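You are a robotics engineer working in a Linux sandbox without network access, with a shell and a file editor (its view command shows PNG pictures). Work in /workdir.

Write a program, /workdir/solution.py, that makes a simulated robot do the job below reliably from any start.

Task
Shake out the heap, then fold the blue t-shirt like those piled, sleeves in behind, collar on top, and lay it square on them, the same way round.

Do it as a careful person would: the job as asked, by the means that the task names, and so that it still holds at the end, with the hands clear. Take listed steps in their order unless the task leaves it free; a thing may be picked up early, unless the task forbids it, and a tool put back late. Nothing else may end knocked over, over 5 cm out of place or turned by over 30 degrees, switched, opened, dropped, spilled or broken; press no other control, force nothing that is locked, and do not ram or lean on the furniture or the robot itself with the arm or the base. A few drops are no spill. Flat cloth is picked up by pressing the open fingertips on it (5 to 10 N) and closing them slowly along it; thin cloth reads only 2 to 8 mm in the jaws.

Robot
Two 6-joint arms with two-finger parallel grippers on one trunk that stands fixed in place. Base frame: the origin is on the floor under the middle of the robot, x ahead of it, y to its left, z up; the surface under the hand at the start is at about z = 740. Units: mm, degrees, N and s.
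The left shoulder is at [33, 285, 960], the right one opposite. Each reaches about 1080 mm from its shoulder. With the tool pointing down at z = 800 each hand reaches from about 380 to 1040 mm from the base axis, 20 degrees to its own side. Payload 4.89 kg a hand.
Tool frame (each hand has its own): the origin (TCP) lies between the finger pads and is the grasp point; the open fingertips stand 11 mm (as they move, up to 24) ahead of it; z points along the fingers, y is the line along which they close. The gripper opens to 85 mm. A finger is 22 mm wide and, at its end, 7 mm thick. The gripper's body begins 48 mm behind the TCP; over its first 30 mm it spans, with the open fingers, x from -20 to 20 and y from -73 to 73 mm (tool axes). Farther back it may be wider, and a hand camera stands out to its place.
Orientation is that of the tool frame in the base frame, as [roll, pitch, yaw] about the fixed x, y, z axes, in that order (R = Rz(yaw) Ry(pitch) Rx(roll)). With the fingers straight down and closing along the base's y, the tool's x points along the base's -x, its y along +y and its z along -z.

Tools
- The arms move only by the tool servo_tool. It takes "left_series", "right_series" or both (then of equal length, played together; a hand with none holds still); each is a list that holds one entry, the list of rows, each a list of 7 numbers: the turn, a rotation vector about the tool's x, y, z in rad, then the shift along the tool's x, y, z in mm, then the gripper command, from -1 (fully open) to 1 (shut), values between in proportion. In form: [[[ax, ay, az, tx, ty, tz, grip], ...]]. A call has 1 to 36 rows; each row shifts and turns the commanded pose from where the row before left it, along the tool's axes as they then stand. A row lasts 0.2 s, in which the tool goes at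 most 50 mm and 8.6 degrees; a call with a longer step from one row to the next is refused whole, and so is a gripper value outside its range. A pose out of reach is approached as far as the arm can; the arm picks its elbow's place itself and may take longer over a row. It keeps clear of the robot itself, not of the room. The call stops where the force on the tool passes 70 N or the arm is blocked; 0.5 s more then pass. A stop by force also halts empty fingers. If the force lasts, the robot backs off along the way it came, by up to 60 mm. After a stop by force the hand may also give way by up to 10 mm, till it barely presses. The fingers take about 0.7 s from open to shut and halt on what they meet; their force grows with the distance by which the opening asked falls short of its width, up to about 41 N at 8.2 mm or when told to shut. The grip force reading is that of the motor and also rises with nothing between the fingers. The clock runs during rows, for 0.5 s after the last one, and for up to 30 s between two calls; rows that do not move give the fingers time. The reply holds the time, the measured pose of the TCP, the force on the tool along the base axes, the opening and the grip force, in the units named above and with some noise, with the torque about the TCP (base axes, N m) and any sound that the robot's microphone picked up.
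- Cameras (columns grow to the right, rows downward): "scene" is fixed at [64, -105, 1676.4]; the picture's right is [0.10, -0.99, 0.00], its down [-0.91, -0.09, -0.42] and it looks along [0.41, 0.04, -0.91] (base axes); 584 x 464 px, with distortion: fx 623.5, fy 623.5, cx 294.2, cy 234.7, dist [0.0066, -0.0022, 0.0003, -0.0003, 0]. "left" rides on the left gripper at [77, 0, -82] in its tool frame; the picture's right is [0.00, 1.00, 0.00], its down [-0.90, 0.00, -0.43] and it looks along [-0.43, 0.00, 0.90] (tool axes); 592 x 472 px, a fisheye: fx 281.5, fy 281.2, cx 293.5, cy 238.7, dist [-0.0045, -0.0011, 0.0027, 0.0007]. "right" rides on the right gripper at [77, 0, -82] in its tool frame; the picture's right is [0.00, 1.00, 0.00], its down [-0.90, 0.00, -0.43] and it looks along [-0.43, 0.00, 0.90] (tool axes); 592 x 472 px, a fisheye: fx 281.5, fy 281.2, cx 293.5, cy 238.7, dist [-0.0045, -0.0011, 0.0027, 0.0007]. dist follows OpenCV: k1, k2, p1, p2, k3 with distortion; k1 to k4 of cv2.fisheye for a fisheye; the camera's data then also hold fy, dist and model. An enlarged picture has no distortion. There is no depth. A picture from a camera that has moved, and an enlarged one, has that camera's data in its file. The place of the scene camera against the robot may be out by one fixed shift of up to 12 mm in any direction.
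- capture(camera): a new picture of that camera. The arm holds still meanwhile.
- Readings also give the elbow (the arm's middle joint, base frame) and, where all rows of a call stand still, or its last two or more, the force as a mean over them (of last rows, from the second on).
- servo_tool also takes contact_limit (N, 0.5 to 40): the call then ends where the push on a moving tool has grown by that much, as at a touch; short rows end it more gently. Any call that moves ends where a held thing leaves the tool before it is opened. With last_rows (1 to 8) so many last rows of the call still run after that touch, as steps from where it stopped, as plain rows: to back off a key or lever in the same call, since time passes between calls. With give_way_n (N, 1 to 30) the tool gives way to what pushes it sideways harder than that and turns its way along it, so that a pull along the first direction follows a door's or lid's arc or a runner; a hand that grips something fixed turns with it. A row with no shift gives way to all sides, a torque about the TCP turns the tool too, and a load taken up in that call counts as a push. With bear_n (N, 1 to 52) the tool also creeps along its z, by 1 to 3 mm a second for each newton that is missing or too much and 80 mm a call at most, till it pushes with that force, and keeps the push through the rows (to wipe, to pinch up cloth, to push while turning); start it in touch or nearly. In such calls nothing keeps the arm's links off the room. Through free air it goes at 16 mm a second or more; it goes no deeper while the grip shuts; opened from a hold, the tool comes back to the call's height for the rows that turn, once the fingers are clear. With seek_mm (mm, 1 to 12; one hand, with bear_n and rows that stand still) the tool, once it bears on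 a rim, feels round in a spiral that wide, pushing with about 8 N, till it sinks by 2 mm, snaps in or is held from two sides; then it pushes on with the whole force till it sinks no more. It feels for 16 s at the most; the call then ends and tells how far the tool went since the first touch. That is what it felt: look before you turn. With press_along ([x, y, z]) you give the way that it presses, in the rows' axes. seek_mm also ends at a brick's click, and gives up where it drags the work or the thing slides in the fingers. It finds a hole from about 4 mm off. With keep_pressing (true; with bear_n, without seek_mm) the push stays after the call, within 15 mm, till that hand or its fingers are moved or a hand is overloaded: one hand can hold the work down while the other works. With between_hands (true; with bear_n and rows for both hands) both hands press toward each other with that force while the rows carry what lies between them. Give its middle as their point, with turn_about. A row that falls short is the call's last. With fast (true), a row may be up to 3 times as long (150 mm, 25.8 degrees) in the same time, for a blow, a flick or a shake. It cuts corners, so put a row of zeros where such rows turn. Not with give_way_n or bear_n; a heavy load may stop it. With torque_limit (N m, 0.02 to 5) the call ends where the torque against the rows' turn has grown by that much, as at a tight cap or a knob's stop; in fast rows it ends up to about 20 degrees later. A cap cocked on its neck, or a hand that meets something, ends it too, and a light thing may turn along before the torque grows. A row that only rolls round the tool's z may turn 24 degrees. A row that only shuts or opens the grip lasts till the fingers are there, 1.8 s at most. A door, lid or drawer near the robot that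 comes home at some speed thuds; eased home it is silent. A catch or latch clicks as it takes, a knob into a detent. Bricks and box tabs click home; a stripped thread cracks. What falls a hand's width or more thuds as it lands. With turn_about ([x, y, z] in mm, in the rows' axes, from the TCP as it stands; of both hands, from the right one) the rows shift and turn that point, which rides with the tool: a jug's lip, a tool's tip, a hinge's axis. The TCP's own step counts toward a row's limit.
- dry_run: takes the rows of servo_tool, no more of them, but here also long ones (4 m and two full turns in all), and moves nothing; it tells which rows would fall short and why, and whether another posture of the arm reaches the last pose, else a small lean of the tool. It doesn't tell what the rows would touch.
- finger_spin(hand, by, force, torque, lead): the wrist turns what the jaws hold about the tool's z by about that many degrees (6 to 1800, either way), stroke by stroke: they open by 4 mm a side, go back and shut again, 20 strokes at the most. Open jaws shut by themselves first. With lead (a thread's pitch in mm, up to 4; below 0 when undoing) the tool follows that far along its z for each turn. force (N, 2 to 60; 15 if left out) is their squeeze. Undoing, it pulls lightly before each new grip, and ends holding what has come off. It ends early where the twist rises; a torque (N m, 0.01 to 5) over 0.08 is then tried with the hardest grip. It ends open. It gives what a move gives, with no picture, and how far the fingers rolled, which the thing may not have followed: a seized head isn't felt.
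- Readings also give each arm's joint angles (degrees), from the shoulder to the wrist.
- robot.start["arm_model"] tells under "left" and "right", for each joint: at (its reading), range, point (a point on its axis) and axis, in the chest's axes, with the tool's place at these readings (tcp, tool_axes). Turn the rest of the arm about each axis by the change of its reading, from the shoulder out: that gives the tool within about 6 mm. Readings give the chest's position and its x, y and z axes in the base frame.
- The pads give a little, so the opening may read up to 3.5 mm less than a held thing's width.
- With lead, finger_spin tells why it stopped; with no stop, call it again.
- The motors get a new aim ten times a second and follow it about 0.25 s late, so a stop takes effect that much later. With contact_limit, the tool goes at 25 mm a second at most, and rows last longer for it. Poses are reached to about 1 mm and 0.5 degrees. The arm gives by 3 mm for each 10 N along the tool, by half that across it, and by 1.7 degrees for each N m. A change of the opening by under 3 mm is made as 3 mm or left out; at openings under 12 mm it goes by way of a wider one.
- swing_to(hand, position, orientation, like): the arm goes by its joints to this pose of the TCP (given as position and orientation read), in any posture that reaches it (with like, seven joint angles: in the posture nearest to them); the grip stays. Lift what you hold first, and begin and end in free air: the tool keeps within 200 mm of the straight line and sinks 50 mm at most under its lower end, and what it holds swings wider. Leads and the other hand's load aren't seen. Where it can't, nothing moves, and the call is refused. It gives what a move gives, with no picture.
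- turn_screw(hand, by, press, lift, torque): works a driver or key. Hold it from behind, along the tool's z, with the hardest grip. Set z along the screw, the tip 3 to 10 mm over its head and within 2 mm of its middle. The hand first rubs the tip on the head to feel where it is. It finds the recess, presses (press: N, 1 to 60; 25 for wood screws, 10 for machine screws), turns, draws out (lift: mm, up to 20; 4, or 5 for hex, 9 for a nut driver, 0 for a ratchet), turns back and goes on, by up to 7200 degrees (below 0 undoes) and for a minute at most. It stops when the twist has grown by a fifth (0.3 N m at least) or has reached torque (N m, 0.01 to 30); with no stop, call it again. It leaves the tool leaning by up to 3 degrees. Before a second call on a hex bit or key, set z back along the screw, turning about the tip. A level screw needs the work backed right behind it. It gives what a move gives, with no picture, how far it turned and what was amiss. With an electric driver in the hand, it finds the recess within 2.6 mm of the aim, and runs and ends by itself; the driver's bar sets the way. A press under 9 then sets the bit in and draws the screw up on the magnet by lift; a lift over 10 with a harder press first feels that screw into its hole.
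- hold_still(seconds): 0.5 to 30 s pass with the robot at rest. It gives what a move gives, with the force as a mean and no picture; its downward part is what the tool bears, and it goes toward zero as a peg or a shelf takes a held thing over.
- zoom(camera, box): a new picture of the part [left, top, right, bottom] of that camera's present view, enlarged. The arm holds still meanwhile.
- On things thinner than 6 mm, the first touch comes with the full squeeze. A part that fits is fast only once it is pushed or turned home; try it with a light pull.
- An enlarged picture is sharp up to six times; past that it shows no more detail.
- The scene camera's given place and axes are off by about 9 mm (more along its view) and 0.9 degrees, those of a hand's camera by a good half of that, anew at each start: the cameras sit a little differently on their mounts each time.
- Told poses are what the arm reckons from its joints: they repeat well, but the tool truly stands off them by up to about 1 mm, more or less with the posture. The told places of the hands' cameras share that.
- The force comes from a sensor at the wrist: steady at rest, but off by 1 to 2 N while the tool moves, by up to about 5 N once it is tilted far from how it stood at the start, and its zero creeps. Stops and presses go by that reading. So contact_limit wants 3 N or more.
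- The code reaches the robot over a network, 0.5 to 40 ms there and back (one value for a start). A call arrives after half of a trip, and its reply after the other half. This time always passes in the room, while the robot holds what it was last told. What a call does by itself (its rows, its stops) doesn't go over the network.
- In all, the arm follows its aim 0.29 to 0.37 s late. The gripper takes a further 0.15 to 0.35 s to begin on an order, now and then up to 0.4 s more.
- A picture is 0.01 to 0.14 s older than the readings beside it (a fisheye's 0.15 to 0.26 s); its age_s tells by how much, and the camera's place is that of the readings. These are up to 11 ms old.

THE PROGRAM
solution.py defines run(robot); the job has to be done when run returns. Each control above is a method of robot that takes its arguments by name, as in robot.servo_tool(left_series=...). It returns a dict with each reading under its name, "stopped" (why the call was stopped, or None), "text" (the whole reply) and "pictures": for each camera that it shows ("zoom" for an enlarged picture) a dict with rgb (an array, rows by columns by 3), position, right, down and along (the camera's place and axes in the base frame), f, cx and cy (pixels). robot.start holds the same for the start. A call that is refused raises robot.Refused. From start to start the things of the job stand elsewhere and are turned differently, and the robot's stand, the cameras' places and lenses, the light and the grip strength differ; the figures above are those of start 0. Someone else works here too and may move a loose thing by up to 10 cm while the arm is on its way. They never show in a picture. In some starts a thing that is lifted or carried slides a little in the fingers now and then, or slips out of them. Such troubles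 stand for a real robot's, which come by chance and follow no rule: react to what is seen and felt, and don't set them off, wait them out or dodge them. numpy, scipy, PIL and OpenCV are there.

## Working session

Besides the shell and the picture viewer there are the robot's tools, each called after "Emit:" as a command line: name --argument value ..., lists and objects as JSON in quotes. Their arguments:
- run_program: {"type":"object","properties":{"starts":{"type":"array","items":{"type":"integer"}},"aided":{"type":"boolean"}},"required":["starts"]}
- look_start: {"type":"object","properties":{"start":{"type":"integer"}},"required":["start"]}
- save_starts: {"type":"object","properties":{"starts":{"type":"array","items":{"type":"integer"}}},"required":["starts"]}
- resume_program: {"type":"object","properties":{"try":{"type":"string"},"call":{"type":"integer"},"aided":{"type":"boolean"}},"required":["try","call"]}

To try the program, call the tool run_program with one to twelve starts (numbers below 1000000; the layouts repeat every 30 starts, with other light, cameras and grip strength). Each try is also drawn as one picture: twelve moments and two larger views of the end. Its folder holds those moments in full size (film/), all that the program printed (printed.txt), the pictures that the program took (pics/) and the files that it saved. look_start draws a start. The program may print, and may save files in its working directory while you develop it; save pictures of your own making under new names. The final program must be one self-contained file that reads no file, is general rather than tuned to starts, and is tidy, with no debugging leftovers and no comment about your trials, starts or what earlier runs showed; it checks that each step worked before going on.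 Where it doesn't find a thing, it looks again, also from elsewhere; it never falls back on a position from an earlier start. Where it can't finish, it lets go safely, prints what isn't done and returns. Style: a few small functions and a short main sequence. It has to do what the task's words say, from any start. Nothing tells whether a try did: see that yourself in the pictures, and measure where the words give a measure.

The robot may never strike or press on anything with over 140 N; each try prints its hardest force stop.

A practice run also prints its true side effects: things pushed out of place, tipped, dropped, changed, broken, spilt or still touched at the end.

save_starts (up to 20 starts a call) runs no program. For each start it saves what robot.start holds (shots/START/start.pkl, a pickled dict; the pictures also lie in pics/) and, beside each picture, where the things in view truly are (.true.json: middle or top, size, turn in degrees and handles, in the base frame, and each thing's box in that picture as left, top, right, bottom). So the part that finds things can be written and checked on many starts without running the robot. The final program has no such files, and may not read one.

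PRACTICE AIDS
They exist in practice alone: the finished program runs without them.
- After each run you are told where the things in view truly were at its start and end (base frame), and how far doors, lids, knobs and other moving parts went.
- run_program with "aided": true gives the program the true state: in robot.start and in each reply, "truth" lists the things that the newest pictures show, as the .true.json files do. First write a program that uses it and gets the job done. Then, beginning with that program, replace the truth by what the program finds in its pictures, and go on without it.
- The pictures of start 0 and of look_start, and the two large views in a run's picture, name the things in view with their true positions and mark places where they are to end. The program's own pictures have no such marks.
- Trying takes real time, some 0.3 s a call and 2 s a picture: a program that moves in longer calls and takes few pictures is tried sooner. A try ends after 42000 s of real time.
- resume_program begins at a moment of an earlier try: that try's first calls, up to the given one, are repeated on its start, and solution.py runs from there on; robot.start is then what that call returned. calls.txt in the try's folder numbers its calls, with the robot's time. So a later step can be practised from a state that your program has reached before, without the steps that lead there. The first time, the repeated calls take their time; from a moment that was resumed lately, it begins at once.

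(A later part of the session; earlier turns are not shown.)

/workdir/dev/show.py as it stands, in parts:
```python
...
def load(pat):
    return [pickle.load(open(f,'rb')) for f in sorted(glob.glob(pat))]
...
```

```bash
cd /workdir; cat dev/p4_do.py
```

```text
# ---------------------------------------------------------------- handling

def look_poses(bench):
    """Both cameras look down on the free part of the table, each from its own end."""
    middle = (max(bench.near, 330) + bench.far) / 2 - 40
    y = bench.pile.left + 170
    return {LEFT: pose(LEFT, (min(middle, 780), bench.left - 210), TABLE + 340, -90),
            RIGHT: pose(RIGHT, (min(middle, farthest(RIGHT, y, 790)), y), TABLE + 340, 90),
            "grip": dict.fromkeys(HANDS, OPEN)}


def above(hand, xy, yaw):
    """The pose that puts this hand's camera over xy."""
    return {hand: pose(hand, xy + CAMERA * unit(yaw), TABLE + 360, yaw)}


def calibrate(arms, hand, xy):
    """Find how the camera sits on its mount: its error changes sign when the hand makes half a turn."""
    middles = []
    for yaw in (90 * SIDE[hand], -90 * SIDE[hand]):
        arms.go(above(hand, xy, yaw))
        mask = largest(blue_parts(plan([arms.picture(hand)], TABLE + 30)) & (np.linalg.norm(GRID - xy, axis=2) < 250))
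        middles.append(GRID[mask].mean(0) if mask.any() else np.full(2, np.nan))
    error = (middles[0] - middles[1]) / 2
    note("mount", hand, error)  #DBG
    if np.linalg.norm(error) < 11:
        arms.mount[hand] += arms.tool(hand)[1].inv().apply([*error, 0])


def aside(bench):
    """The right hand out of the left one's way."""
    return {RIGHT: pose(RIGHT, (max(bench.pile.centre[0], 600), bench.pile.centre[1] - 80), TABLE + 380, 0)}


def survey(arms):
    """Find table, pile and shirt from high up, and calibrate the cameras on them."""
    arms.go({h: pose(h, (540, 260 * SIDE[h]), TABLE + 460, 0) for h in HANDS} | {"grip": dict.fromkeys(HANDS, OPEN)})
    pics = [arms.picture(h) for h in HANDS]
    bench = Bench(pics)
    arms.corner = np.array([bench.far, bench.left])
    heap = Shirt(pics, bench, TABLE + 55).points.mean(0)
    arms.go(aside(bench))
    calibrate(arms, LEFT, heap)
    arms.go({LEFT: look_poses(bench)[LEFT]})
    calibrate(arms, RIGHT, bench.pile.centre)
    bench.pile = Pile(arms.picture(RIGHT), bench.pile.centre)
    arms.go(look_poses(bench))
    return bench


def let_go(arms, hands, slide, *after, rise=4):
    """Open a little, slide off the cloth, which brushes its edge flat, and rise."""
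    ends = {h: (p[:2] + slide, p[2] + rise, p[3]) for h in hands for p in [arms.pose[h]]}
    arms.go({"grip": dict.fromkeys(hands, 30.0)}, dict(arms.poses(ends), step=25),
            arms.poses({h: (xy - slide / 3, z + 80, yaw) for h, (xy, z, yaw) in ends.items()}), *after)


def touch_height(p, opening):
    """How far above a surface this pose stands when its lowest fingertip touches."""
    x, y = np.abs(attitude(p).as_matrix()[2, :2])
    return 11 * x + opening / 2 * y - tips_back(opening)


def tips_back(opening):
    """How far the fingertips have drawn back at this opening."""
    return max(opening - 12, 0) ** 2 / 410


def press(arms, aims, force):
    """Feel for the surface under each aim; gives the poses that push on it with this force."""
    rest = {h: arms.force(h)[2] for h in aims}
    aims = {h: p - [0, 0, GIVE * 6, 0, 0, 0] for h, p in aims.items()}
    for _ in range(10):
        arms.go(aims, {}, {})
        push = {h: arms.force(h)[2] - rest[h] for h in aims}
        note("press", *[f"{h} {aims[h][2]:.1f} {push[h]:.1f}" for h in aims])  #DBG
        aims = {h: p - [0, 0, GIVE * (force - push[h]), 0, 0, 0] for h, p in aims.items()}
        if all(2.5 < f < 2 * force for f in push.values()):
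            break
    return aims


def pinch(arms, spots, z=TABLE + 2, bite=BITE, inward=None, ledge=0.0, meanwhile=()):
    """Press the open fingertips on the cloth at each hand's (xy, yaw) and close them along it.

    The fingertip on the side of `inward` stays where it is, so that the cloth there is not dragged;
    the other one runs `ledge` lower, so that it takes up the edge of the lowest layer too."""
    spots = {h: (xy, level_yaw(h, xy, yaw)) for h, (xy, yaw) in spots.items()}

    def over(height):
        return arms.poses({h: (xy, z + height, yaw) for h, (xy, yaw) in spots.items()}, level=height < 60)

    def closing(p, opening):
        jaws = unit(p[3] + 90)
        jaws *= 0.65 if inward is None else np.sign(jaws @ inward)
        heel = ledge / (max(opening, 16) + 7)
        return np.r_[jaws * (bite - opening) / 2, -tips_back(opening) - heel * opening / 2, 0, jaws * np.degrees(heel)]

    for bite, height, force in ((bite, 100, 8), (min(bite + 14, 78), 30, 10), (min(bite + 24, 82), 30, 10)):
        arms.go(dict(over(height), grip=dict.fromkeys(spots, bite), **dict(meanwhile)), dict(over(14), step=70), {})
        aims = {h: p + closing(p, bite) + [0, 0, touch_height(p, 0), 0, 0, 0] for h, p in over(0).items()}
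        pressed = {h: p - closing(p, bite) for h, p in press(arms, aims, force).items()}
        arms.go(*[{h: p + closing(p, opening) for h, p in pressed.items()} | {"grip": dict.fromkeys(spots, opening)}
                  for opening in (*np.linspace(bite, 13, int(bite / 6)), 0.0)], {})
        spots = {h: spot for h, spot in spots.items() if not arms.holds(h)}
        if not spots:
            return
    raise Trouble("the pinch took no cloth")


def pinch_pair(arms, points, inward=None):
    """Pinch with both hands so that both ridges run along the line between them."""
    line = (bearing(points[LEFT] - points[RIGHT]) + 90) % 360 - 90
    at_edge = points[LEFT][1] > arms.corner[1] - 100 and abs(line - 90) > 25
    pinch(arms, {LEFT: (points[LEFT], -90 if at_edge else line - 180), RIGHT: (points[RIGHT], line)}, inward=inward)
    return Hold(arms, {LEFT: -180, RIGHT: 0})


class Hold:
    """Both hands on the cloth: the line between them is carried about as one."""

    def __init__(self, arms, yaw=None):
        left, right = arms.pose[LEFT], arms.pose[RIGHT]
        self.centre, self.z = (left + right)[:2] / 2, (left + right)[2] / 2
        self.span, self.angle = np.linalg.norm((left - right)[:2]), (bearing(left - right) + 90) % 360 - 90
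        self.arms, self.yaw = arms, yaw or {h: arms.pose[h][3] - self.angle for h in HANDS}

    def to(self, centre=None, z=None, step=90, **changes):
        """A leg to a new place."""
        vars(self).update(changes)
        self.centre = self.centre if centre is None else np.asarray(centre, float)
        self.z = self.z if z is None else z
        half = unit(self.angle) * self.span / 2
        places = {h: (self.centre + SIDE[h] * half, self.z, self.angle + self.yaw[h]) for h in HANDS}
        return dict(self.arms.poses(places), step=step)

    def go(self, *legs):
        self.arms.go(*legs)
        if not all(self.arms.holds(h) for h in HANDS):
            raise Trouble("the cloth slipped from the fingers")

    def lift(self, centre, z, angle=90):
        start, turn = np.r_[self.centre, self.z + 50], angle - self.angle
        legs = [self.to(z=self.z + 50)]
        for share in (0.33, 0.67, 1):
            place = start + (np.r_[centre, z] - start) * [share, share, min(1, 1.25 * share)]
            legs.append(self.to(place[:2], place[2], angle=angle - turn * (1 - share)))
        return legs

    def pull(self):
        return (self.arms.force(RIGHT) - self.arms.force(LEFT))[:2] @ unit(self.angle) / 2

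    def stretch(self, most):
        """Draw the hands apart until the cloth between them is taut."""
        slack = self.pull()
        while self.span < most and self.pull() - slack < TAUT:
            step = 35 if self.pull() - slack < 0.6 else 15
            self.go(self.to(self.centre - unit(self.angle) * step / 2, span=self.span + step))
            note("stretch", self.span, self.pull(), slack)  #DBG

    def shake(self):
        z = self.z
        return [self.to(z=z + rise, step=130) for rise in (110, 0, 110, 0)]


def berth(bench, span):
    """The y of a hold's middle and its span, so that it fits between the pile and the table's end."""
    first, last = bench.pile.left + 55, bench.left - 20
    span = min(span, last - first)
    return first + np.clip((last - first - span - 45) * 0.6, 0, 30) + span / 2, span


def trail(arms, bench, way):
    """Shake what the left hand holds and draw it out over the table, to the far left (way 1) or back (-1)."""
    if way > 0:
        start = max(bench.near + 170, 450), bench.pile.left + 170
        end = min(bench.far - 110, 930), bench.left - 120
    else:
        start = min(bench.far - 130, farthest(LEFT, bench.left - 120, 815)), bench.left - 120
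        end = max(bench.near + 55, 380), bench.pile.left + 70
    start, end, held = np.r_[start, TABLE + 800], np.r_[end, TABLE + 18], arms.pose[LEFT]
    course = bearing(way * (end - start))
    yaw = course - 180 * (abs(held[3] - course) > 90)

    def through(a, b, shares, yaws):
        return [arms.poses({LEFT: (p[:2], p[2], np.interp(s, (0, 1), yaws))}) for s in shares for p in [a + (b - a) * s]]

    rise = through(held[:3] + [0, 0, 60], start, (0, 0.35, 0.7, 1), (held[3], yaw))
    shake = [{LEFT: rise[-1][LEFT] - [0, 0, drop, 0, 0, 0], "step": 130} for drop in (260, 0, 260, 0, 0, 0)]
    arms.go(*rise, *shake)
    if not arms.holds(LEFT):
        raise Trouble("the cloth slipped from the fingers")
    arms.go(*through(start, end, (0.3, 0.6, 0.9, 1), (yaw, yaw)))
    let_go(arms, [LEFT], 15 * way * unit(course), {LEFT: look_poses(bench)[LEFT]} if way < 0 else {}, look_poses(bench))


def shake_heap(arms, bench, shirt):
    """Take the top of the heap in the left hand and shake it out."""
    xy = shirt.points.mean(0)
    yaw = heading(LEFT, xy)
    for height in (84, 50):
        arms.go({LEFT: pose(LEFT, xy, TABLE + height + 100, yaw), "grip": {LEFT: 58.0}} | aside(bench),
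                {LEFT: pose(LEFT, xy, TABLE + height, yaw), "step": 50}, {"grip": {LEFT: 0.0}})
        if arms.holds(LEFT):
            break
    else:
        pinch(arms, {LEFT: (xy, yaw)}, TABLE + 10)
    trail(arms, bench, 1)


def shake_by_tip(arms, bench, shirt, way):
    """Take the tip that lies farthest along `way` in the left hand and shake the shirt out by it."""
    xy = shirt.tip(LEFT, lambda p: p @ way)
    yaw = -90 if xy[1] > bench.left - 100 else (bearing(xy - shirt.points.mean(0)) + 120) % 180 - 120
    note("tip", xy, yaw)  #DBG
    pinch(arms, {LEFT: (xy, yaw)}, meanwhile=aside(bench))
    trail(arms, bench, -1)


def spread(arms, bench, hold, start, end, slant):
    """Lift what both hands hold, stretch and shake it, and lay it flat moving from x = start to x = end.

    The left hand keeps `slant` farther out than the right."""
    way, angle = np.sign(end - start), bearing([slant, 650])
    y, hold.span = berth(bench, hold.span - (30 if way > 0 else 0))
    hold.go(*hold.lift((min(start, farthest(RIGHT, bench.pile.left + 170, 930)), y), TABLE + DROP, angle))
    hold.stretch(780)
    taut, middle = hold.span, hold.centre
    y, span = berth(bench, taut * unit(angle)[1])
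    slope = min(DROP, abs(end - start) / 1.06 + 16)
    hold.go(hold.to(middle + 45 * unit(angle), span=taut - 90), *hold.shake(), hold.to(middle, span=taut),
            *hold.shake()[:2], hold.to((start, y), span=span / unit(angle)[1], step=45), hold.to(),
            hold.to(z=TABLE + slope, step=45), hold.to((end - way * 45, y), TABLE + 58, step=65),
            hold.to((end, y), TABLE + 16, step=35))
    let_go(arms, HANDS, np.array([22 * way, 0]), look_poses(bench))


def spread_by_ends(arms, bench, shirt, ways):
    """Spread the shirt by the tips that lie farthest along each hand's way; they end at the far edge."""
    ends = {h: shirt.tip(h, lambda p: p @ ways[h]) for h in HANDS}
    note("ends", ends)  #DBG
    right = min(bench.far - 112, farthest(RIGHT, bench.pile.left + 60, 965))
    left = min(bench.far - 112, farthest(LEFT, bench.left - 30, 1000), right + 130)
    end = (left + right) / 2
    spread(arms, bench, pinch_pair(arms, ends), max(end - DROP - 50, 320 + left - end), end, left - right)


def reachable(bench, points):
    return all(p is not None and bench.workable(p) and radius(h, p) < 1005 for h, p in points.items())


def spread_by_side(arms, bench, points, slant=0, inward=None):
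    """Spread the shirt by a shoulder and the hem, so that this side ends folded at the near edge."""
    note("side", points, slant)  #DBG
    end = max(bench.near + 48 + slant / 2, 350 - slant / 4)
    start = min(bench.far - 55 - slant / 2, farthest(RIGHT, bench.pile.left + 85, 990) + slant / 2, end + DROP + 30)
    spread(arms, bench, pinch_pair(arms, points, inward), start, end, slant)


def fold_far_side(arms, bench, flank, crease):
    """Turn the far side of the face-down shirt over onto its back."""
    yaw = bearing(crease[0] - crease[1])
    out, yaws = unit(yaw - 90), {LEFT: yaw - 180, RIGHT: yaw}
    points = {LEFT: flank.sleeve(), RIGHT: flank.hem_corner()}
    note("far side", points)  #DBG
    pinch(arms, {h: (points[h], yaws[h]) for h in HANDS}, inward=-out)
    start = {h: arms.pose[h] for h in HANDS}
    flap = {h: (p[:2] - crease[0]) @ out - WIDTH + ROLL for h, p in start.items()}
    arms.go(*[dict(arms.poses({h: (p[:2] - out * share * 2 * flap[h], TABLE + 15 + rise * flap[h],
                                   p[3] + share * (yaws[h] - p[3])) for h, p in start.items()}), step=40)
              for share, rise in ((0.03, 0.1), (0.25, 0.48), (0.5, 0.8), (0.8, 0.42), (1, 0))])
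    let_go(arms, HANDS, -55 * out, look_poses(bench), rise=-2)


def fold_in_half(arms, bench, strip):
    """Draw the strip within reach by its hem and turn its lower half over onto the upper."""
    up, side = strip.up, strip.widths[1] / 2 - 30
    points = {h: strip.shirt.last_cloth(strip.place(-SIDE[h] * side, strip.length - 80), -up, 17) for h in HANDS}
    note("half", points)  #DBG
    pinch(arms, {h: (p, bearing(up) - 90) for h, p in points.items()}, TABLE + 3, 46, up)
    hold, collar = Hold(arms), strip.collar
    held = (collar - hold.centre) @ up
    hang = held - LENGTH - ROLL
    within = ARM_BASE[RIGHT][1] + np.sqrt(max(880 ** 2 - (collar[0] - side - ARM_BASE[RIGHT][0]) ** 2, 0))
    collar = collar - up * max(collar[1] - max(min(within, 320), bench.pile.left + LENGTH + 45), 0)
    hold.go(hold.to(z=hold.z + 45, span=hold.span + 6, step=45),
            hold.to(collar - up * (LENGTH + 150), TABLE + hang, step=70), hold.to(collar - up * LENGTH, step=70), {})
    note("collar due", collar, "held", held, "hang", hang)  #DBG
    collar = Shirt([arms.picture(h) for h in HANDS], bench).collar(collar - up * 200, up)
    note("collar seen", collar)  #DBG
    end = collar - up * (LENGTH - hang - 4)
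    hold.go(hold.to(end - up * (hang - 50), TABLE + hang - 45, step=45), hold.to(end - up * 40, TABLE + 65, step=45),
            hold.to(end, TABLE + 18, step=30))
    clear = {RIGHT: pose(RIGHT, end + across(up) * side - up * 190, TABLE + 200, 20)}
    let_go(arms, HANDS, 55 * up, clear, look_poses(bench), rise=-5)


def close_look(arms, bench, xy):
    """Measure the packet at xy and the pile, each from straight above."""
    arms.go(above(RIGHT, bench.pile.centre, -90), above(LEFT, xy, -90))
    bench.pile = Pile(arms.picture(RIGHT), bench.pile.centre)
    return Strip(Shirt([arms.picture(LEFT)], bench, TABLE + 10))


def lay_on_pile(arms, bench, packet):
    """Lift the face-down packet by its collar end, all layers together, and lay it face up on the pile."""
    pile, hem = bench.pile, 2 * packet.length + ROLL - HEM[1] - 9
    inner, side = np.clip(hem + 28, 58, 76), packet.widths[0] / 2 - 21
    bite = inner - 13
    points = {h: packet.place(-SIDE[h] * side, inner - bite / 2) for h in HANDS}
    note("pile", pile.centre, pile.angle, pile.length, pile.width, "pins", points, "hem", hem, "bite", bite)  #DBG
    arms.go({LEFT: pose(LEFT, points[LEFT] + [40, 40], TABLE + 250, -20)})
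    pinch(arms, {h: (p, bearing(packet.up) - 90) for h, p in points.items()}, TABLE + 6, bite, -packet.up)
    snap(arms, "pinched", HANDS)  #DBG
    hold, up = Hold(arms), unit(pile.angle)
    down, leftward = turned(packet.collar - hold.centre, -bearing(packet.up))
    angle = pile.angle + 90 - np.degrees(np.arcsin(unit(hold.angle) @ packet.up))
    fold, hang = pile.centre - up * (packet.length / 2 + 4) + across(up) * leftward, packet.length - down
    end, z = fold + up * hang, pile.top + hang + 40
    hold.go(hold.to(z=hold.z + 40, step=40, span=hold.span + 6),
            hold.to(hold.centre - packet.up * hang * 0.6, z - 60, step=70),
            *hold.lift(fold, z, angle)[1:], hold.to(), hold.to(), hold.to())
    snap(arms, "over pile", ("scene",))  #DBG
    hold.go(hold.to(z=z - 45, step=25), hold.to(end - up * 45, pile.top + 70, step=45),
            hold.to(end, pile.top + 20, step=20))
    snap(arms, "landed", ("scene", "left", "right"))  #DBG
    sweep = np.clip((1040 - radius(LEFT, arms.pose[LEFT][:2])) / 0.7, 30, bite + 12)
    note("sweep", sweep, end)  #DBG
    arms.go({"grip": dict.fromkeys(HANDS, 30.0)}); snap(arms, "opened", HANDS)  #DBG
    let_go(arms, HANDS, sweep * up, rise=-5)
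    snap(arms, "risen", ("scene", "left", "right"))  #DBG
    arms.go(hold.to(end - up * 60, pile.top + 220) | {"grip": dict.fromkeys(HANDS, OPEN)},
            {LEFT: look_poses(bench)[LEFT]}, above(RIGHT, pile.centre, -90))


def take_off_pile(arms, bench, shift):
    """Pinch the shirt that lies on the pile, `shift` from its middle, and draw it out over the table."""
    xy = np.maximum(bench.pile.centre + turned(shift, bench.pile.angle), [510, -np.inf])
    arms.go({RIGHT: pose(RIGHT, (max(xy[0] - 100, 480), xy[1] - 330), TABLE + 380, 0)})
    pinch(arms, {LEFT: (xy, heading(LEFT, xy))}, bench.pile.top + 4)
    trail(arms, bench, 1)


def put_down(arms, bench):
    """After trouble: lay down whatever is still held, over the free part of the table, and go back to look."""
    held = [h for h in HANDS if arms.holds(h) and arms.pose[h][2] > TABLE + 40]
    free = [h for h in HANDS if h not in held]
    if free:
        arms.go({"grip": dict.fromkeys(free, 40.0)},
                arms.poses({h: (p[:2], max(p[2], TABLE + 150), p[3]) for h in free for p in [arms.pose[h]]}))
    if held == [LEFT]:
        arms.go(aside(bench))
        return trail(arms, bench, 1)
    if held:
        y = bench.pile.left + 130
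        apart = np.linalg.norm((arms.pose[LEFT] - arms.pose[RIGHT])[:2]) if LEFT in held else np.inf
        ys = {RIGHT: y, LEFT: min(y + apart, bench.left - 100)}
        x = max(bench.near + 150, 450)
        arms.go(arms.poses({h: ((x, ys[h]), TABLE + 480, -90 * SIDE[h]) for h in HANDS}),
                arms.poses({h: ((min(x + 330, 880), ys[h]), TABLE + 20, -90 * SIDE[h]) for h in held}))
        return let_go(arms, held, np.array([15, 0]), look_poses(bench))
    arms.go(look_poses(bench))
```

```bash
cd /workdir; cat dev/e11.py; echo ------; cat dev/r0.py; echo ------; cat dev/r3.py; echo ------; cat dev/debug.py
```

```text
def fold(arms, bench, shirt, last):
    """The step that follows on a finished fold; None if that fold is not neat."""
    if last == "half":
        packet = close_look(arms, bench, shirt.points.mean(0))
        tell_strip(packet); note("neat", packet.neat(LENGTH + 3))  #DBG
        if packet.neat(LENGTH + 3) or 300 < packet.length < 420:
            lay_on_pile(arms, bench, packet)
            snap(arms, "end", ("scene",))  #DBG
            good = bench.pile.is_topped(arms.picture(RIGHT))
            for p in (above(RIGHT, bench.pile.centre, 90), {RIGHT: pose(RIGHT, bench.pile.centre + [90, -200], TABLE + 170, 90)}):  #DBG
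                arms.go(p); snap(arms, "turned", (RIGHT,))  #DBG
            if good:
                return "pile"
            arms.go(look_poses(bench))
            return "astray"
        arms.go(look_poses(bench))
    if last == "far side":
        strip = Strip(shirt)
        tell_strip(strip); note("neat", strip.neat(HEM[1] + 8))  #DBG
        if strip.neat(HEM[1] + 8) or (640 < strip.length < 720 and strip.bulge < 25):
            fold_in_half(arms, bench, strip)
            return "half"
        spread_by_side(arms, bench, {h: shirt.tip(h, lambda p: p @ [-1, SIDE[h]]) for h in HANDS})
        return "near side"


def fold_side(arms, bench, flank, last):
    """The step for a shirt that lies flat with its collar to the left; None if it is out of reach."""
    face_up = flank.lettering > 200
    if last == "near side" and not face_up and flank.sleeve() is not None:
        crease = flank.crease()
        if crease is not None and reachable(bench, {RIGHT: flank.hem_corner()}):
            fold_far_side(arms, bench, flank, crease)
            return "far side"
    shoulder, hem = (WIDTH / 2 - 3, WIDTH / 2 - 12) if face_up else (176, 140)
    points = {LEFT: flank.shoulder(shoulder), RIGHT: flank.hem(hem)}
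    if reachable(bench, points):
        spread_by_side(arms, bench, points, 0, -flank.out)
        return "near side" if face_up else "side"


def spread_by_flank(arms, bench, shirt, done):
    """The step for a shirt of which a shoulder can be made out; None if there is none."""
    flanks = [f for f in tell(shirt) if f.score > 0.69]
    if flanks and flanks[0].up @ unit(105) < 0:
        shake_by_tip(arms, bench, shirt, -flanks[0].up - [0.3, 0])
        return "tip"
    flanks = [f for f in flanks if f.up @ unit(105) > 0]
    for f in flanks:
        if f.side == -1 and f.square() and f.up[1] > 0.85 and (step := fold_side(arms, bench, f, done[-1])):
            return step
    choices = [({LEFT: f.shoulder(160), RIGHT: f.hem_corner()}, 54) for f in flanks]
    for points, slant in choices + [(shirt.free_side() if done[-1] == "ends" else None, 0)]:
        if points and reachable(bench, points):
            spread_by_side(arms, bench, points, slant)
            return "side"


def open_out(arms, bench, shirt, done):
    """The step for a shirt in no known shape: it is shaken out by its tips."""
    (axis, extent), last = shirt.axis(), done[-1]
    if last == "tip" and (extent > 520 or done[-2:] == ["tip"] * 2):
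        spread_by_ends(arms, bench, shirt, {LEFT: axis, RIGHT: -axis})
        return "ends"
    if last in ("ends", "side") and extent > 620 and done[-3:] != ["ends"] * 3 and done[-4:] != ["side"] * 4:
        way = 1 if last == "ends" else -1
        spread_by_ends(arms, bench, shirt, {LEFT: unit(90 + 24 * way), RIGHT: unit(-90 + 25 * way)})
        return "ends"
    shake_by_tip(arms, bench, shirt, axis if last == "tip" else -axis)
    return "tip"


def advance(arms, bench, done):
    """Look at the shirt and do what its state calls for. Gives the name of that step."""
    pics = [arms.picture(h) for h in HANDS]
    try:
        shirt = Shirt(pics, bench)
    except Trouble:
        note("=== look", done, "not in view")  #DBG
        if "half" not in done:
            raise
        take_off_pile(arms, bench, ((-60, 70), (40, 70), (-60, 0))[len(done) % 3])
        return "heap"
    note("=== look", done, "extent", shirt.axis()[1], "area", len(shirt.points) * 4)  #DBG
    if step := fold(arms, bench, shirt, done[-1]):
        return step
    if done[-1] in ("survey", "half") or shirt.axis()[1] < 360:
        shake_heap(arms, bench, Shirt(pics, bench, TABLE + 55))
        return "heap"
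    stuck = done[-4:] == ["side"] * 4
    return not stuck and spread_by_flank(arms, bench, shirt, done) or open_out(arms, bench, shirt, done)


def run(robot):
    arms = Arms(Logged(robot)); t0 = time.time()
    bench = survey(arms); note(bench.near, bench.far, bench.left, bench.pile.centre, bench.pile.angle, bench.pile.left)
    done = ["survey"]
    while "pile" not in done and len(done) < 18 and done.count('trouble') < 3:
        if time.time() - t0 > LIMIT + (3000 if done[-1] in ("near side", "far side", "half") else 800 if done[-1] == "astray" else 0):
            snap(arms, "timeout", HANDS); break
        try:
            done.append(advance(arms, bench, done))
        except Trouble as why:
            note("TROUBLE", why); done.append("trouble")
            snap(arms, "trouble", ("scene",))
            try: put_down(arms, bench)
            except Trouble as why: note("TROUBLE2", why); done.append("trouble"); arms.go(look_poses(bench))
        except Exception:
            import traceback; note(traceback.format_exc()); break
    note("finished", done, time.time() - t0); print(done)
LIMIT = 6200
------


def resumed(robot, length):
    """State of 021_start42 at call 81; finishes the half fold."""
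    arms = Arms(Logged(robot))
    bench = Bench.__new__(Bench); bench.near, bench.far, bench.left = 378.0, 1088.0, 666.0
    pile = bench.pile = Pile.__new__(Pile)
    pile.centre, pile.angle, pile.left, pile.length, pile.width, pile.top = np.array([717.5, -312.5]), -5.68, -154.65, 355, 280, TABLE + 45
    arms.corner = np.array([bench.far, bench.left])
    arms.mount[LEFT] = attitude([0, 0, 0, -90, 0, 0]).inv().apply([-2.1, -4.7, 0])
    arms.mount[RIGHT] = attitude([0, 0, 0, 90, 0, 0]).inv().apply([1.4, 7.1, 0])
    hold, up, side, held, collar = Hold(arms), unit(UP), 106, 639.05, np.array([529.9, 323.5])
    hang = held - length - ROLL
    end = collar - up * (length - hang - 4)
    hold.go(hold.to(end - up * (hang - 50), TABLE + hang - 45, step=45), hold.to(end - up * 40, TABLE + 65, step=45),
            hold.to(end, TABLE + 18, step=30))
    clear = {RIGHT: pose(RIGHT, end + across(up) * side - up * 190, TABLE + 200, 20)}
    let_go(arms, HANDS, 55 * up, clear, rise=-5)
    packet = close_look(arms, bench, collar - up * 175); tell_strip(packet)
    return arms, bench, packet


def views(arms, bench):
    pile = bench.pile
    snap(arms, "end", ("scene",))
    note("topped", pile.is_topped(arms.picture(RIGHT)))
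    for p in (above(RIGHT, pile.centre, 90), {RIGHT: pose(RIGHT, pile.centre + [90, -200], TABLE + 170, 90)}):
        arms.go(p); snap(arms, "turned", (RIGHT,))
UP = 89.62
------


def lay_on_pile(arms, bench, packet):
    """Lift the face-down packet by its collar end, all layers together, and lay it face up on the pile."""
    pile, hem = bench.pile, 2 * packet.length + ROLL - HEM[1]
    inner, side = np.clip(hem + 32, 60, 80), packet.widths[0] / 2 - 24
    bite = inner - 6
    points = {h: packet.place(-SIDE[h] * side, inner - bite / 2) for h in HANDS}
    note("pile", pile.centre, pile.angle, pile.length, pile.width, "pins", points, "hem", hem, "bite", bite)  #DBG
    arms.go({LEFT: pose(LEFT, points[LEFT] + [40, 40], TABLE + 250, -20)})
    pinch(arms, {h: (p, bearing(packet.up) - 90) for h, p in points.items()}, TABLE + 6.5, bite, -packet.up, 6.5)
    snap(arms, "pinched", HANDS)  #DBG
    hold, up = Hold(arms), unit(pile.angle)
    down, leftward = turned(packet.collar - hold.centre, -bearing(packet.up))
    angle = pile.angle + 90 - np.degrees(np.arcsin(unit(hold.angle) @ packet.up))
    fold, hang = pile.centre - up * packet.length / 2 + across(up) * leftward, packet.length - down
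    start, end, z = fold - up * 45, fold + up * (hang + 4), pile.top + hang
    hold.go(hold.to(z=hold.z + 40, step=40, span=hold.span + 4), hold.to(hold.centre - packet.up * 170, z - 15, step=70),
            *hold.lift(start, z + 50, angle)[1:], *[hold.to()] * 2)
    snap(arms, "over pile", ("right",))  #DBG
    hold.go(hold.to()); snap(arms, "over pile", ("right",))  #DBG
    hold.go(hold.to(z=z - 20, step=24)); snap(arms, "low", ("scene", "left", "right"))  #DBG
    hold.go(hold.to(fold + up * 10, step=28), hold.to(end - up * 65, pile.top + 62, step=45),
            hold.to(end, pile.top + 22, step=20))
    snap(arms, "landed", ("scene", "left", "right"))  #DBG
    ends = arms.poses({h: (p[:2] + 75 * up, pile.top + 12, p[3]) for h, p in arms.pose.items()})
    arms.go({"grip": dict.fromkeys(HANDS, 30.0)}, dict({h: p + [0, 0, touch_height(p, 30), 0, 0, 0] for h, p in ends.items()}, step=20))
    snap(arms, "swept", HANDS)  #DBG
    arms.go(arms.poses({h: (p[:2] - up * 15, pile.top + 110, p[3]) for h, p in arms.pose.items()}))
    snap(arms, "risen", ("scene", "left", "right"))  #DBG
    arms.go(hold.to(end - up * 60, pile.top + 220) | {"grip": dict.fromkeys(HANDS, OPEN)},
            {LEFT: look_poses(bench)[LEFT]}, above(RIGHT, pile.centre, -90))


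def run(robot):
    arms, bench, packet = resumed(robot, 357)
    try:
        lay_on_pile(arms, bench, packet)
    except Trouble as why:
        note("TROUBLE", why); snap(arms, "trouble", ("scene", "left", "right")); return
    views(arms, bench)
------


import pickle, time
np.set_printoptions(precision=1, suppress=True, linewidth=200)
def note(*a):
    with open('log.txt', 'a') as f: print(*[round(float(x), 2) if isinstance(x, (float, np.floating)) else x for x in a], file=f)
def snap(arms, tag, cams=('scene', 'right')):
    note('snap', tag)
    for c in cams: arms.picture(c)
class Logged:
    def __init__(s, robot):
        s.r, s.start, s.Refused, s.n, s.t = robot, robot.start, robot.Refused, 0, robot.start.get('time', 0); s.t0 = time.time()
    def servo_tool(s, **k):
        t = time.time(); r = s.r.servo_tool(**k); s.n += 1
        n = len(next(v for a, v in k.items() if 'series' in a)[0])
        note(f"#{s.n} rows {n}{' bear' if 'bear_n' in k else ''} t={r['time']:.1f} (+{r['time']-s.t:.1f}) real {time.time()-t:.0f}",
             *[f"|{h[0]} {np.round(r[h+'_position']).astype(int)} F{np.array(r[h+'_force'])} w{r[h+'_grip_width']:.1f}" for h in HANDS if h+'_series' in k], r['stopped'] or '')
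        if True: open('texts.txt', 'a').write(f"#{s.n}\n{r['text']}\n")
        s.t = r['time']; return r
    def keep(s, r, c):
        s.n += 1; tr = [t for t in r.get('truth') or [] if 'works' in t['name']]
        if type(s.r).__name__ != 'Mock':
            pickle.dump(dict(pic=r['pictures'][c], truth=tr[0] if tr else None, time=r.get('time')), open(f'c{s.n:03d}_{c}.pkl', 'wb'))
        note(f'#{s.n} cap {c}', *([np.array(tr[0]['own_corners']).astype(int).tolist(), tr[0]['neck'], tr[0]['lies_open']] if tr and c == 'right' else []))
        return r
    def capture(s, camera): return s.keep(s.r.capture(camera=camera), camera)
    def zoom(s, **k): return s.keep(s.r.zoom(**k), 'zoom')
    def __getattr__(s, k): return getattr(s.r, k)
def tell(shirt):
    fl = shirt.flanks()
    for f in fl: note('flank', f.side, 'score', f.score, 'share', f.match.share, f.match.origin, f.match.angle, 'corner', f.corner and f.corner.share, f.square(), 'letters', f.lettering)
    return fl
def tell_strip(s):
    note('strip', s.collar, bearing(s.up), 'len', s.length, 'w', s.widths, 'bulge', s.bulge, 'skew', s.skew, 'letters', len(s.shirt.lettering) * 4)
```

```bash
cd /workdir; ls runs | tail -8; cat runs/024*/log.txt | cut -c1-260; cat dev/fv.py dev/tc.py dev/vv.py dev/mr.py; nproc
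```

```text
021_start33
021_start34
021_start42
021_start49
021_start56
022_start42
023_start42
024_start42
#1 rows 10 t=162.4 (+2.6) real 118 |l [642 246 785] F[-1.5 -1.   1.6] w4.0 |r [418 248 783] F[1.6 0.3 1. ] w6.0 
#2 rows 8 t=165.2 (+2.8) real 112 |l [640 282 855] F[ 0.   0.1 -0.2] w30.0 |r [423  57 964] F[ 0.3  1.  -1. ] w30.0 
#3 rows 12 t=168.2 (+3.0) real 11 |l [ 530   70 1123] F[-0.1  0.3 -0.6] w30.0 |r [ 719 -388 1128] F[ 0.   1.2 -0.4] w30.0 
#4 cap right [[571, 292, 744], [484, 282, 745], [615, 192, 748], [455, 184, 753]] [532.0, 310.0, 742.0] 0.27
#5 cap left
strip [529.2 325.3] 90.56 len 350.5 w [270.9 290.2] bulge 3.64 skew 0.12 letters 0
pile [ 716.8 -311.9] -5.95 358.07 281.07 pins {'left': array([641. , 292.4]), 'right': array([418.1, 290.2])} hem 30.01 bite 56.01
#6 rows 4 t=170.9 (+2.7) real 7 |l [ 680  331 1012] F[-0.5  0.3 -0.3] w30.0 
#7 rows 12 t=174.7 (+3.8) real 55 |l [641 294 784] F[-0.5  0.   0.2] w56.0 |r [417 289 781] F[-0.1  1.  -1.1] w56.0 
#8 rows 3 t=175.9 (+1.2) real 54 |l [642 295 765] F[-1.3  0.6  5.1] w56.4 |r [417 292 764] F[0.5 1.4 6.7] w56.8 
press left 737.6 4.9 right 737.6 7.8
#9 rows 11 t=178.8 (+2.9) real 134 |l [643 273 770] F[-0.5  3.6 12.1] w8.0 |r [418 270 770] F[2.3 5.  9. ] w8.0 
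snap pinched
#10 cap left
#11 cap right [[577, 277, 769], [483, 273, 764], [615, 194, 749], [457, 188, 753]] [535.0, 288.0, 754.0] 0.24
#12 rows 14 t=182.2 (+3.4) real 281 |l [ 509 -180 1139] F[ 0.1 -1.  -0.1] w6.4 |r [ 484 -404 1141] F[-0.7  1.3 -1.5] w7.2 
snap over pile
#13 cap right [[498, -248, 1135], [492, -337, 1128], [493, -212, 1009], [496, -367, 1009]] [480.0, -286.0, 1129.0] 0.06
#14 rows 1 t=183.1 (+0.9) real 87 |l [ 510 -176 1148] F[ 0.  -2.1 -1.1] w6.4 |r [ 487 -403 1148] F[-0.3  1.9 -1.6] w7.2 
snap over pile
#15 cap right [[498, -244, 1143], [493, -336, 1135], [494, -210, 1018], [498, -363, 1017]] [483.0, -283.0, 1137.0] 0.06
#16 rows 3 t=184.3 (+1.2) real 147 |l [ 510 -175 1077] F[-0.4 -1.4 -0.3] w6.4 |r [ 486 -402 1077] F[-1.   1.7 -1. ] w7.2 
snap low
#17 cap scene
#18 cap left
#19 cap right [[498, -243, 1072], [493, -335, 1064], [492, -208, 948], [495, -362, 946]] [482.0, -283.0, 1066.0] 0.06
#20 rows 13 t=187.6 (+3.3) real 259 |l [ 834 -204  830] F[-1.7 -2.4  1.6] w6.8 |r [ 822 -437  834] F[-0.9  2.9 -0.2] w7.2 
snap landed
#21 cap scene
#22 cap left
#23 cap right [[824, -275, 830], [827, -369, 822], [753, -238, 801], [735, -385, 797]] [814.0, -317.0, 821.0] 0.23
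#24 rows 5 t=190.0 (+2.4) real 114 |l [ 903 -209  823] F[ 0.3 -1.1  0.3] w29.6 |r [ 896 -445  819] F[-0.5  0.4 -0.3] w30.4 
snap swept
#25 cap left
#26 cap right [[899, -298, 797], [874, -371, 800], [784, -237, 800], [752, -384, 796]] [902.0, -328.0, 802.0] 0.26
#27 rows 2 t=191.1 (+1.1) real 45 |l [ 889 -208  910] F[ 1.2 -1.5 -0.6] w29.6 |r [ 881 -443  919] F[ 0.   1.2 -0.4] w30.4 
snap risen
#28 cap scene
#29 cap left
#30 cap right [[899, -298, 797], [873, -371, 800], [783, -237, 801], [752, -384, 797]] [901.0, -328.0, 802.0] 0.26
#31 rows 22 t=196.1 (+5.0) real 26 |l [ 693  456 1104] F[0.5 0.2 0.1] w85.2 |r [ 718 -389 1125] F[ 0.3  0.2 -0.9] w85.2 
snap end
#32 cap scene
#33 cap right [[899, -298, 797], [873, -371, 800], [783, -237, 801], [752, -384, 797]] [901.0, -328.0, 802.0] 0.26
topped over 836.0 print 795 734 [-6.8 -0.3] [21.3  5.4]
topped False
#34 rows 10 t=198.8 (+2.7) real 12 |r [ 717 -235 1123] F[-0.1  0.6  0.5] w85.2 
snap turned
#35 cap right [[899, -298, 797], [873, -371, 800], [783, -237, 801], [752, -384, 797]] [901.0, -328.0, 802.0] 0.26
#36 rows 4 t=201.1 (+2.3) real 8 |r [ 808 -511  935] F[-0.1  0.3 -0.4] w85.2 
snap turned
#37 cap right [[899, -298, 797], [873, -371, 800], [783, -237, 801], [752, -384, 797]] [901.0, -328.0, 802.0] 0.26
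# final view: packet in the pile's true frame.  fv.py run:n ...
import sys; sys.path.insert(0,'/workdir/dev')
from show import *
from lay import LAY
L={v[0]:v for v in LAY.values()}
def final(run,n,z=795,res=1.,pile=None):
    d=pickle.load(open(glob.glob(f'/workdir/runs/{run}/c{int(n):03d}_*.pkl')[0],'rb'))
    _,_,px,py,ang=L[int(run.split('start')[1])%30]
    if pile: px,py,ang=pile
    a=np.radians(ang); up=np.array([np.cos(a),np.sin(a)]); lf=np.array([-up[1],up[0]])
    U,V=np.meshgrid(np.arange(230,-230,-res),np.arange(200,-200,-res),indexing='ij')
    P=np.dstack([px+U*up[0]+V*lf[0],py+U*up[1]+V*lf[1],0*U+z])
    u,v,_=project(d['pic'],P)
    im=cv2.remap(d['pic']['rgb'][:,:,::-1].copy(),u.astype('f4'),v.astype('f4'),cv2.INTER_CUBIC)
    f=lambda a,b:(int((200-b)/res),int((230-a)/res))
    cv2.rectangle(im,f(186,143),f(-186,-143),(0,255,255),1)
    fn=lambda p:f((p[:2]-[px,py])@up,(p[:2]-[px,py])@lf)
    return label(marks(im,d,fn),run+':'+str(n))
if __name__=='__main__':
    tile([final(*a.split(':')[:2],*map(float,a.split(':')[2:])) for a in sys.argv[1:]],min(4,len(sys.argv)-1))
import pickle,glob,sys,numpy as np
for f in sorted(glob.glob(f'/workdir/runs/{sys.argv[1]}/c*_right.pkl'))[int(sys.argv[2]) if len(sys.argv)>2 else 0:]:
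    t=pickle.load(open(f,'rb'))['truth']
    if t: c=np.array(t['corners']); print(f[-14:-10],t['centre'],c.astype(int).tolist(),'top',t['top_z'],np.linalg.norm((c-np.roll(c,1,0))[:,:2],axis=1).round())
import sys; sys.path.insert(0,'/workdir/dev')
from show import *
ims=[]
for a in sys.argv[2:]:
    run,ns=a.split(':')
    for n in ns.split(','):
        f=glob.glob(f'/workdir/runs/{run}/c{int(n):03d}_*.pkl')[0]
        d=pickle.load(open(f,'rb')); d['truth']=None
        ims.append(label(raw(d,flip='scene' not in f),run[-2:]+':'+n))
tile(ims,int(sys.argv[1]))
# mock check of a resume experiment
import sys,os,pickle; sys.path[:0]=['/workdir','/workdir/dev']; os.chdir('/tmp')
import solution as S, numpy as np
from mock import Mock
S.press=lambda arms,aims,f:(arms.go(aims),aims)[1]
S.Arms.holds=lambda s,h,least=0: s.opening[h]==0
S.note=lambda *a: print(*a) if 'v' in sys.argv or not str(a[0]).startswith('#') else 0
m=Mock(12); a=S.Arms(S.Logged(m)); 
a.go({'left':S.pose('left',(638,200),1100,0),'right':S.pose('right',(416,-200),1100,0)})
a.go(a.poses({'left':((638,-38),1016,0),'right':((416,-36),1016,0)})|{'grip':dict.fromkeys(S.HANDS,0.)})
m.start=dict(m.start,**{k:v for k,v in m.reply().items() if k!='pictures'})
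def cap(camera):
    r=m.reply(); n={'left':88,'right':87,'scene':96}[camera]
    r['pictures']={camera:pickle.load(open(f'/workdir/runs/021_start42/c{n:03d}_{camera}.pkl','rb'))['pic']}; return r
m.capture=cap
S.run(m); print('sim time',m.t)
2
```

```bash
cd /workdir; cat runs/023*/log.txt | cut -c1-260 | tail -32; python dev/tc.py 023_start42; python dev/tc.py 024_start42
```

```text
#22 cap left
#23 cap right [[814, -274, 830], [819, -371, 818], [739, -238, 800], [723, -384, 796]] [807.0, -317.0, 821.0] 0.22
#24 rows 1 t=190.5 (+1.5) real 84 |l [ 827 -203  829] F[ 0.4 -0.6  0.6] w30.0 |r [ 812 -435  830] F[-0.2  1.5 -0.6] w30.4 
snap opened
#25 cap left
#26 cap right [[825, -280, 822], [826, -367, 811], [738, -238, 800], [722, -384, 798]] [810.0, -314.0, 822.0] 0.23
#27 rows 2 t=191.8 (+1.3) real 63 |l [ 854 -207  829] F[-1.1 -0.5  1.6] w30.0 |r [ 842 -438  823] F[-0.5  1.1  0.5] w30.4 
snap swept 30
#28 cap left
#29 cap right [[869, -287, 802], [841, -368, 798], [741, -239, 801], [723, -384, 797]] [858.0, -321.0, 810.0] 0.25
#30 rows 2 t=193.7 (+1.9) real 105 |l [ 885 -209  826] F[ 0.1 -1.6  0. ] w30.0 |r [ 878 -444  822] F[ 0.   0.9 -0.8] w30.4 
snap swept 65
#31 cap left
#32 cap right [[869, -288, 797], [844, -368, 800], [742, -239, 801], [726, -386, 796]] [867.0, -322.0, 798.0] 0.25
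#33 rows 1 t=194.5 (+0.8) real 39 |l [ 872 -208  912] F[ 1.7 -1.3 -0.6] w30.0 |r [ 862 -441  917] F[ 0.8  1.  -1.8] w30.4 
snap risen
#34 cap scene
#35 cap left
#36 cap right [[869, -288, 797], [843, -368, 798], [741, -239, 801], [725, -385, 797]] [867.0, -322.0, 797.0] 0.25
#37 rows 22 t=199.6 (+5.1) real 35 |l [ 695  457 1104] F[-0.2 -0.1 -0.1] w85.2 |r [ 716 -388 1126] F[-0.4  1.1 -0.8] w85.2 
snap end
#38 cap scene
#39 cap right [[869, -288, 797], [843, -368, 798], [741, -239, 801], [725, -385, 797]] [867.0, -322.0, 797.0] 0.25
topped over 0.0 print 799 731 [-6.6 -0. ] [-14.8  -5. ]
slope -0.01
topped True
#40 rows 10 t=202.3 (+2.7) real 10 |r [ 716 -234 1125] F[0.3 0.8 0. ] w85.2 
snap turned
#41 cap right [[869, -288, 797], [843, -368, 798], [741, -239, 801], [725, -385, 797]] [867.0, -322.0, 797.0] 0.25
#42 rows 4 t=204.6 (+2.3) real 8 |r [ 805 -510  934] F[-0.2  0.8 -1.2] w85.2 
snap turned
#43 cap right [[869, -288, 797], [843, -368, 798], [741, -239, 801], [725, -385, 797]] [867.0, -322.0, 797.0] 0.25
c004 [533.0, 137.0, 751.0] [[409, 307, 743], [404, -19, 753], [663, -20, 758], [666, 297, 746]] top 777.0 [257. 326. 259. 317.]
c011 [532.0, 137.0, 751.0] [[399, 272, 764], [403, -16, 753], [662, -17, 759], [667, 273, 745]] top 777.0 [268. 288. 259. 290.]
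c015 [532.0, 111.0, 792.0] [[398, 173, 914], [403, -17, 752], [662, -20, 756], [666, 178, 893]] top 923.0 [268. 190. 259. 198.]
c019 [538.0, -295.0, 974.0] [[513, -423, 866], [556, -434, 856], [609, -193, 851], [544, -159, 1110]] top 1141.0 [266.  44. 247.  73.]
c023 [701.0, -309.0, 804.0] [[554, -429, 813], [814, -454, 791], [848, -193, 794], [600, -167, 811]] top 839.0 [266. 261. 263. 249.]
c026 [701.0, -309.0, 803.0] [[553, -428, 813], [822, -452, 802], [847, -192, 805], [600, -167, 810]] top 839.0 [265. 270. 261. 248.]
c029 [705.0, -310.0, 802.0] [[555, -428, 813], [848, -452, 795], [887, -203, 803], [601, -167, 811]] top 838.0 [265. 294. 252. 288.]
c032 [707.0, -310.0, 802.0] [[559, -430, 792], [857, -450, 794], [891, -201, 793], [602, -168, 814]] top 836.0 [266. 299. 251. 291.]
c036 [707.0, -310.0, 802.0] [[559, -430, 792], [855, -451, 803], [890, -200, 795], [602, -168, 813]] top 836.0 [266. 297. 253. 290.]
c039 [707.0, -310.0, 802.0] [[559, -430, 792], [855, -451, 803], [890, -200, 795], [602, -168, 813]] top 836.0 [266. 297. 253. 290.]
c041 [707.0, -310.0, 802.0] [[559, -430, 792], [855, -451, 803], [890, -200, 795], [602, -168, 813]] top 836.0 [266. 297. 253. 290.]
c043 [707.0, -310.0, 802.0] [[559, -430, 792], [855, -451, 803], [890, -200, 795], [602, -168, 813]] top 836.0 [266. 297. 253. 290.]
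c004 [534.0, 137.0, 751.0] [[409, 307, 744], [406, -20, 754], [665, -17, 759], [666, 299, 747]] top 778.0 [257. 327. 259. 316.]
c011 [534.0, 139.0, 751.0] [[398, 272, 768], [405, -14, 754], [664, -14, 759], [670, 270, 747]] top 778.0 [272. 286. 259. 284.]
c013 [502.0, -292.0, 976.0] [[480, -422, 1141], [519, -433, 846], [568, -177, 851], [509, -154, 1114]] top 1144.0 [270.  41. 261.  63.]
c015 [504.0, -288.0, 984.0] [[483, -421, 1148], [523, -428, 865], [568, -174, 860], [509, -150, 1123]] top 1152.0 [272.  41. 258.  64.]
c019 [501.0, -287.0, 913.0] [[482, -420, 1077], [517, -426, 793], [576, -177, 795], [510, -150, 1052]] top 1081.0 [271.  36. 256.  71.]
c023 [710.0, -308.0, 801.0] [[553, -426, 790], [825, -454, 794], [851, -190, 797], [584, -160, 798]] top 840.0 [268. 273. 265. 269.]
c026 [738.0, -306.0, 799.0] [[567, -416, 794], [882, -455, 783], [925, -220, 770], [617, -151, 804]] top 827.0 [270. 317. 239. 316.]
c030 [737.0, -306.0, 799.0] [[567, -416, 794], [882, -457, 792], [925, -216, 772], [616, -151, 803]] top 828.0 [269. 318. 245. 316.]
c033 [737.0, -306.0, 799.0] [[567, -416, 794], [882, -457, 792], [925, -216, 773], [616, -151, 803]] top 828.0 [269. 318. 245. 316.]
c035 [737.0, -306.0, 799.0] [[567, -416, 794], [882, -457, 792], [925, -216, 773], [616, -151, 803]] top 828.0 [269. 318. 245. 316.]
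c037 [737.0, -306.0, 799.0] [[567, -416, 794], [882, -457, 792], [925, -216, 773], [616, -151, 803]] top 828.0 [269. 318. 245. 316.]
```

```bash
cd /workdir; python dev/fv.py 023_start42:39:803 023_start42:41:803 024_start42:33:803 024_start42:35:803; cp out/m.png out/a1.png; python dev/vv.py 3 023_start42:22,25,28,23,26,29; cp out/m.png out/a2.png; python - <<'E'
import pickle
d=pickle.load(open('/workdir/runs/024_start42/c004_right.pkl','rb'))
print(d['truth'])
d=pickle.load(open('/workdir/runs/024_start42/c033_right.pkl','rb'))
print(d['truth'])
E
cat shots/0/pics/*scene*.true.json 2>/dev/null | head -80
```

```text
{'name': 'blue works t-shirt', 'centre': [534.0, 137.0, 751.0], 'corners': [[409.0, 307.0, 744.0], [406.0, -20.0, 754.0], [665.0, -17.0, 759.0], [666.0, 299.0, 747.0]], 'top_z': 778.0, 'own_corners': [[571.0, 292.0, 744.0], [484.0, 282.0, 745.0], [615.0, 192.0, 748.0], [455.0, 184.0, 753.0]], 'lies_open': 0.27, 'neck': [532.0, 310.0, 742.0]}
{'name': 'blue works t-shirt', 'centre': [737.0, -306.0, 799.0], 'corners': [[567.0, -416.0, 794.0], [882.0, -457.0, 792.0], [925.0, -216.0, 773.0], [616.0, -151.0, 803.0]], 'top_z': 828.0, 'own_corners': [[899.0, -298.0, 797.0], [873.0, -371.0, 800.0], [783.0, -237.0, 801.0], [752.0, -384.0, 797.0]], 'lies_open': 0.26, 'neck': [901.0, -328.0, 802.0]}
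{"time_s": 0.0, "things": [{"name": "blue works t-shirt", "centre": [366.0, 9.0, 786.0], "corners": [[273.0, -69.0, 808.0], [453.0, -99.0, 755.0], [453.0, 98.0, 745.0], [329.0, 130.0, 749.0]], "top_z": 881.0, "own_corners": [[461.0, -40.0, 742.0], [431.0, -19.0, 741.0], [466.0, 42.0, 770.0], [464.0, 28.0, 744.0]], "lies_open": 0.13, "neck": [309.0, 35.0, 819.0], "box": [149, 235, 315, 372]}, {"name": "folded blue t-shirt", "centre": [497.0, -412.0, 777.0], "size": [286.0, 372.0, 20.0], "yaw": -73.0, "tilt": 0, "foot_top_z": [768.0, 787.0], "box": [406, 144, 593, 368]}, {"name": "folded blue t-shirt", "centre": [508.0, -404.0, 757.0], "size": [286.0, 372.0, 20.0], "yaw": -75.0, "tilt": 0, "foot_top_z": [744.0, 770.0], "box": [402, 158, 469, 365]}, {"name": "shirt board", "centre": [492.0, -410.0, 744.0], "size": [300.0, 405.0, 8.0], "yaw": -74.0, "tilt": 0, "foot_top_z": [740.0, 748.0], "box": [385, 134, 593, 398]}]}
```

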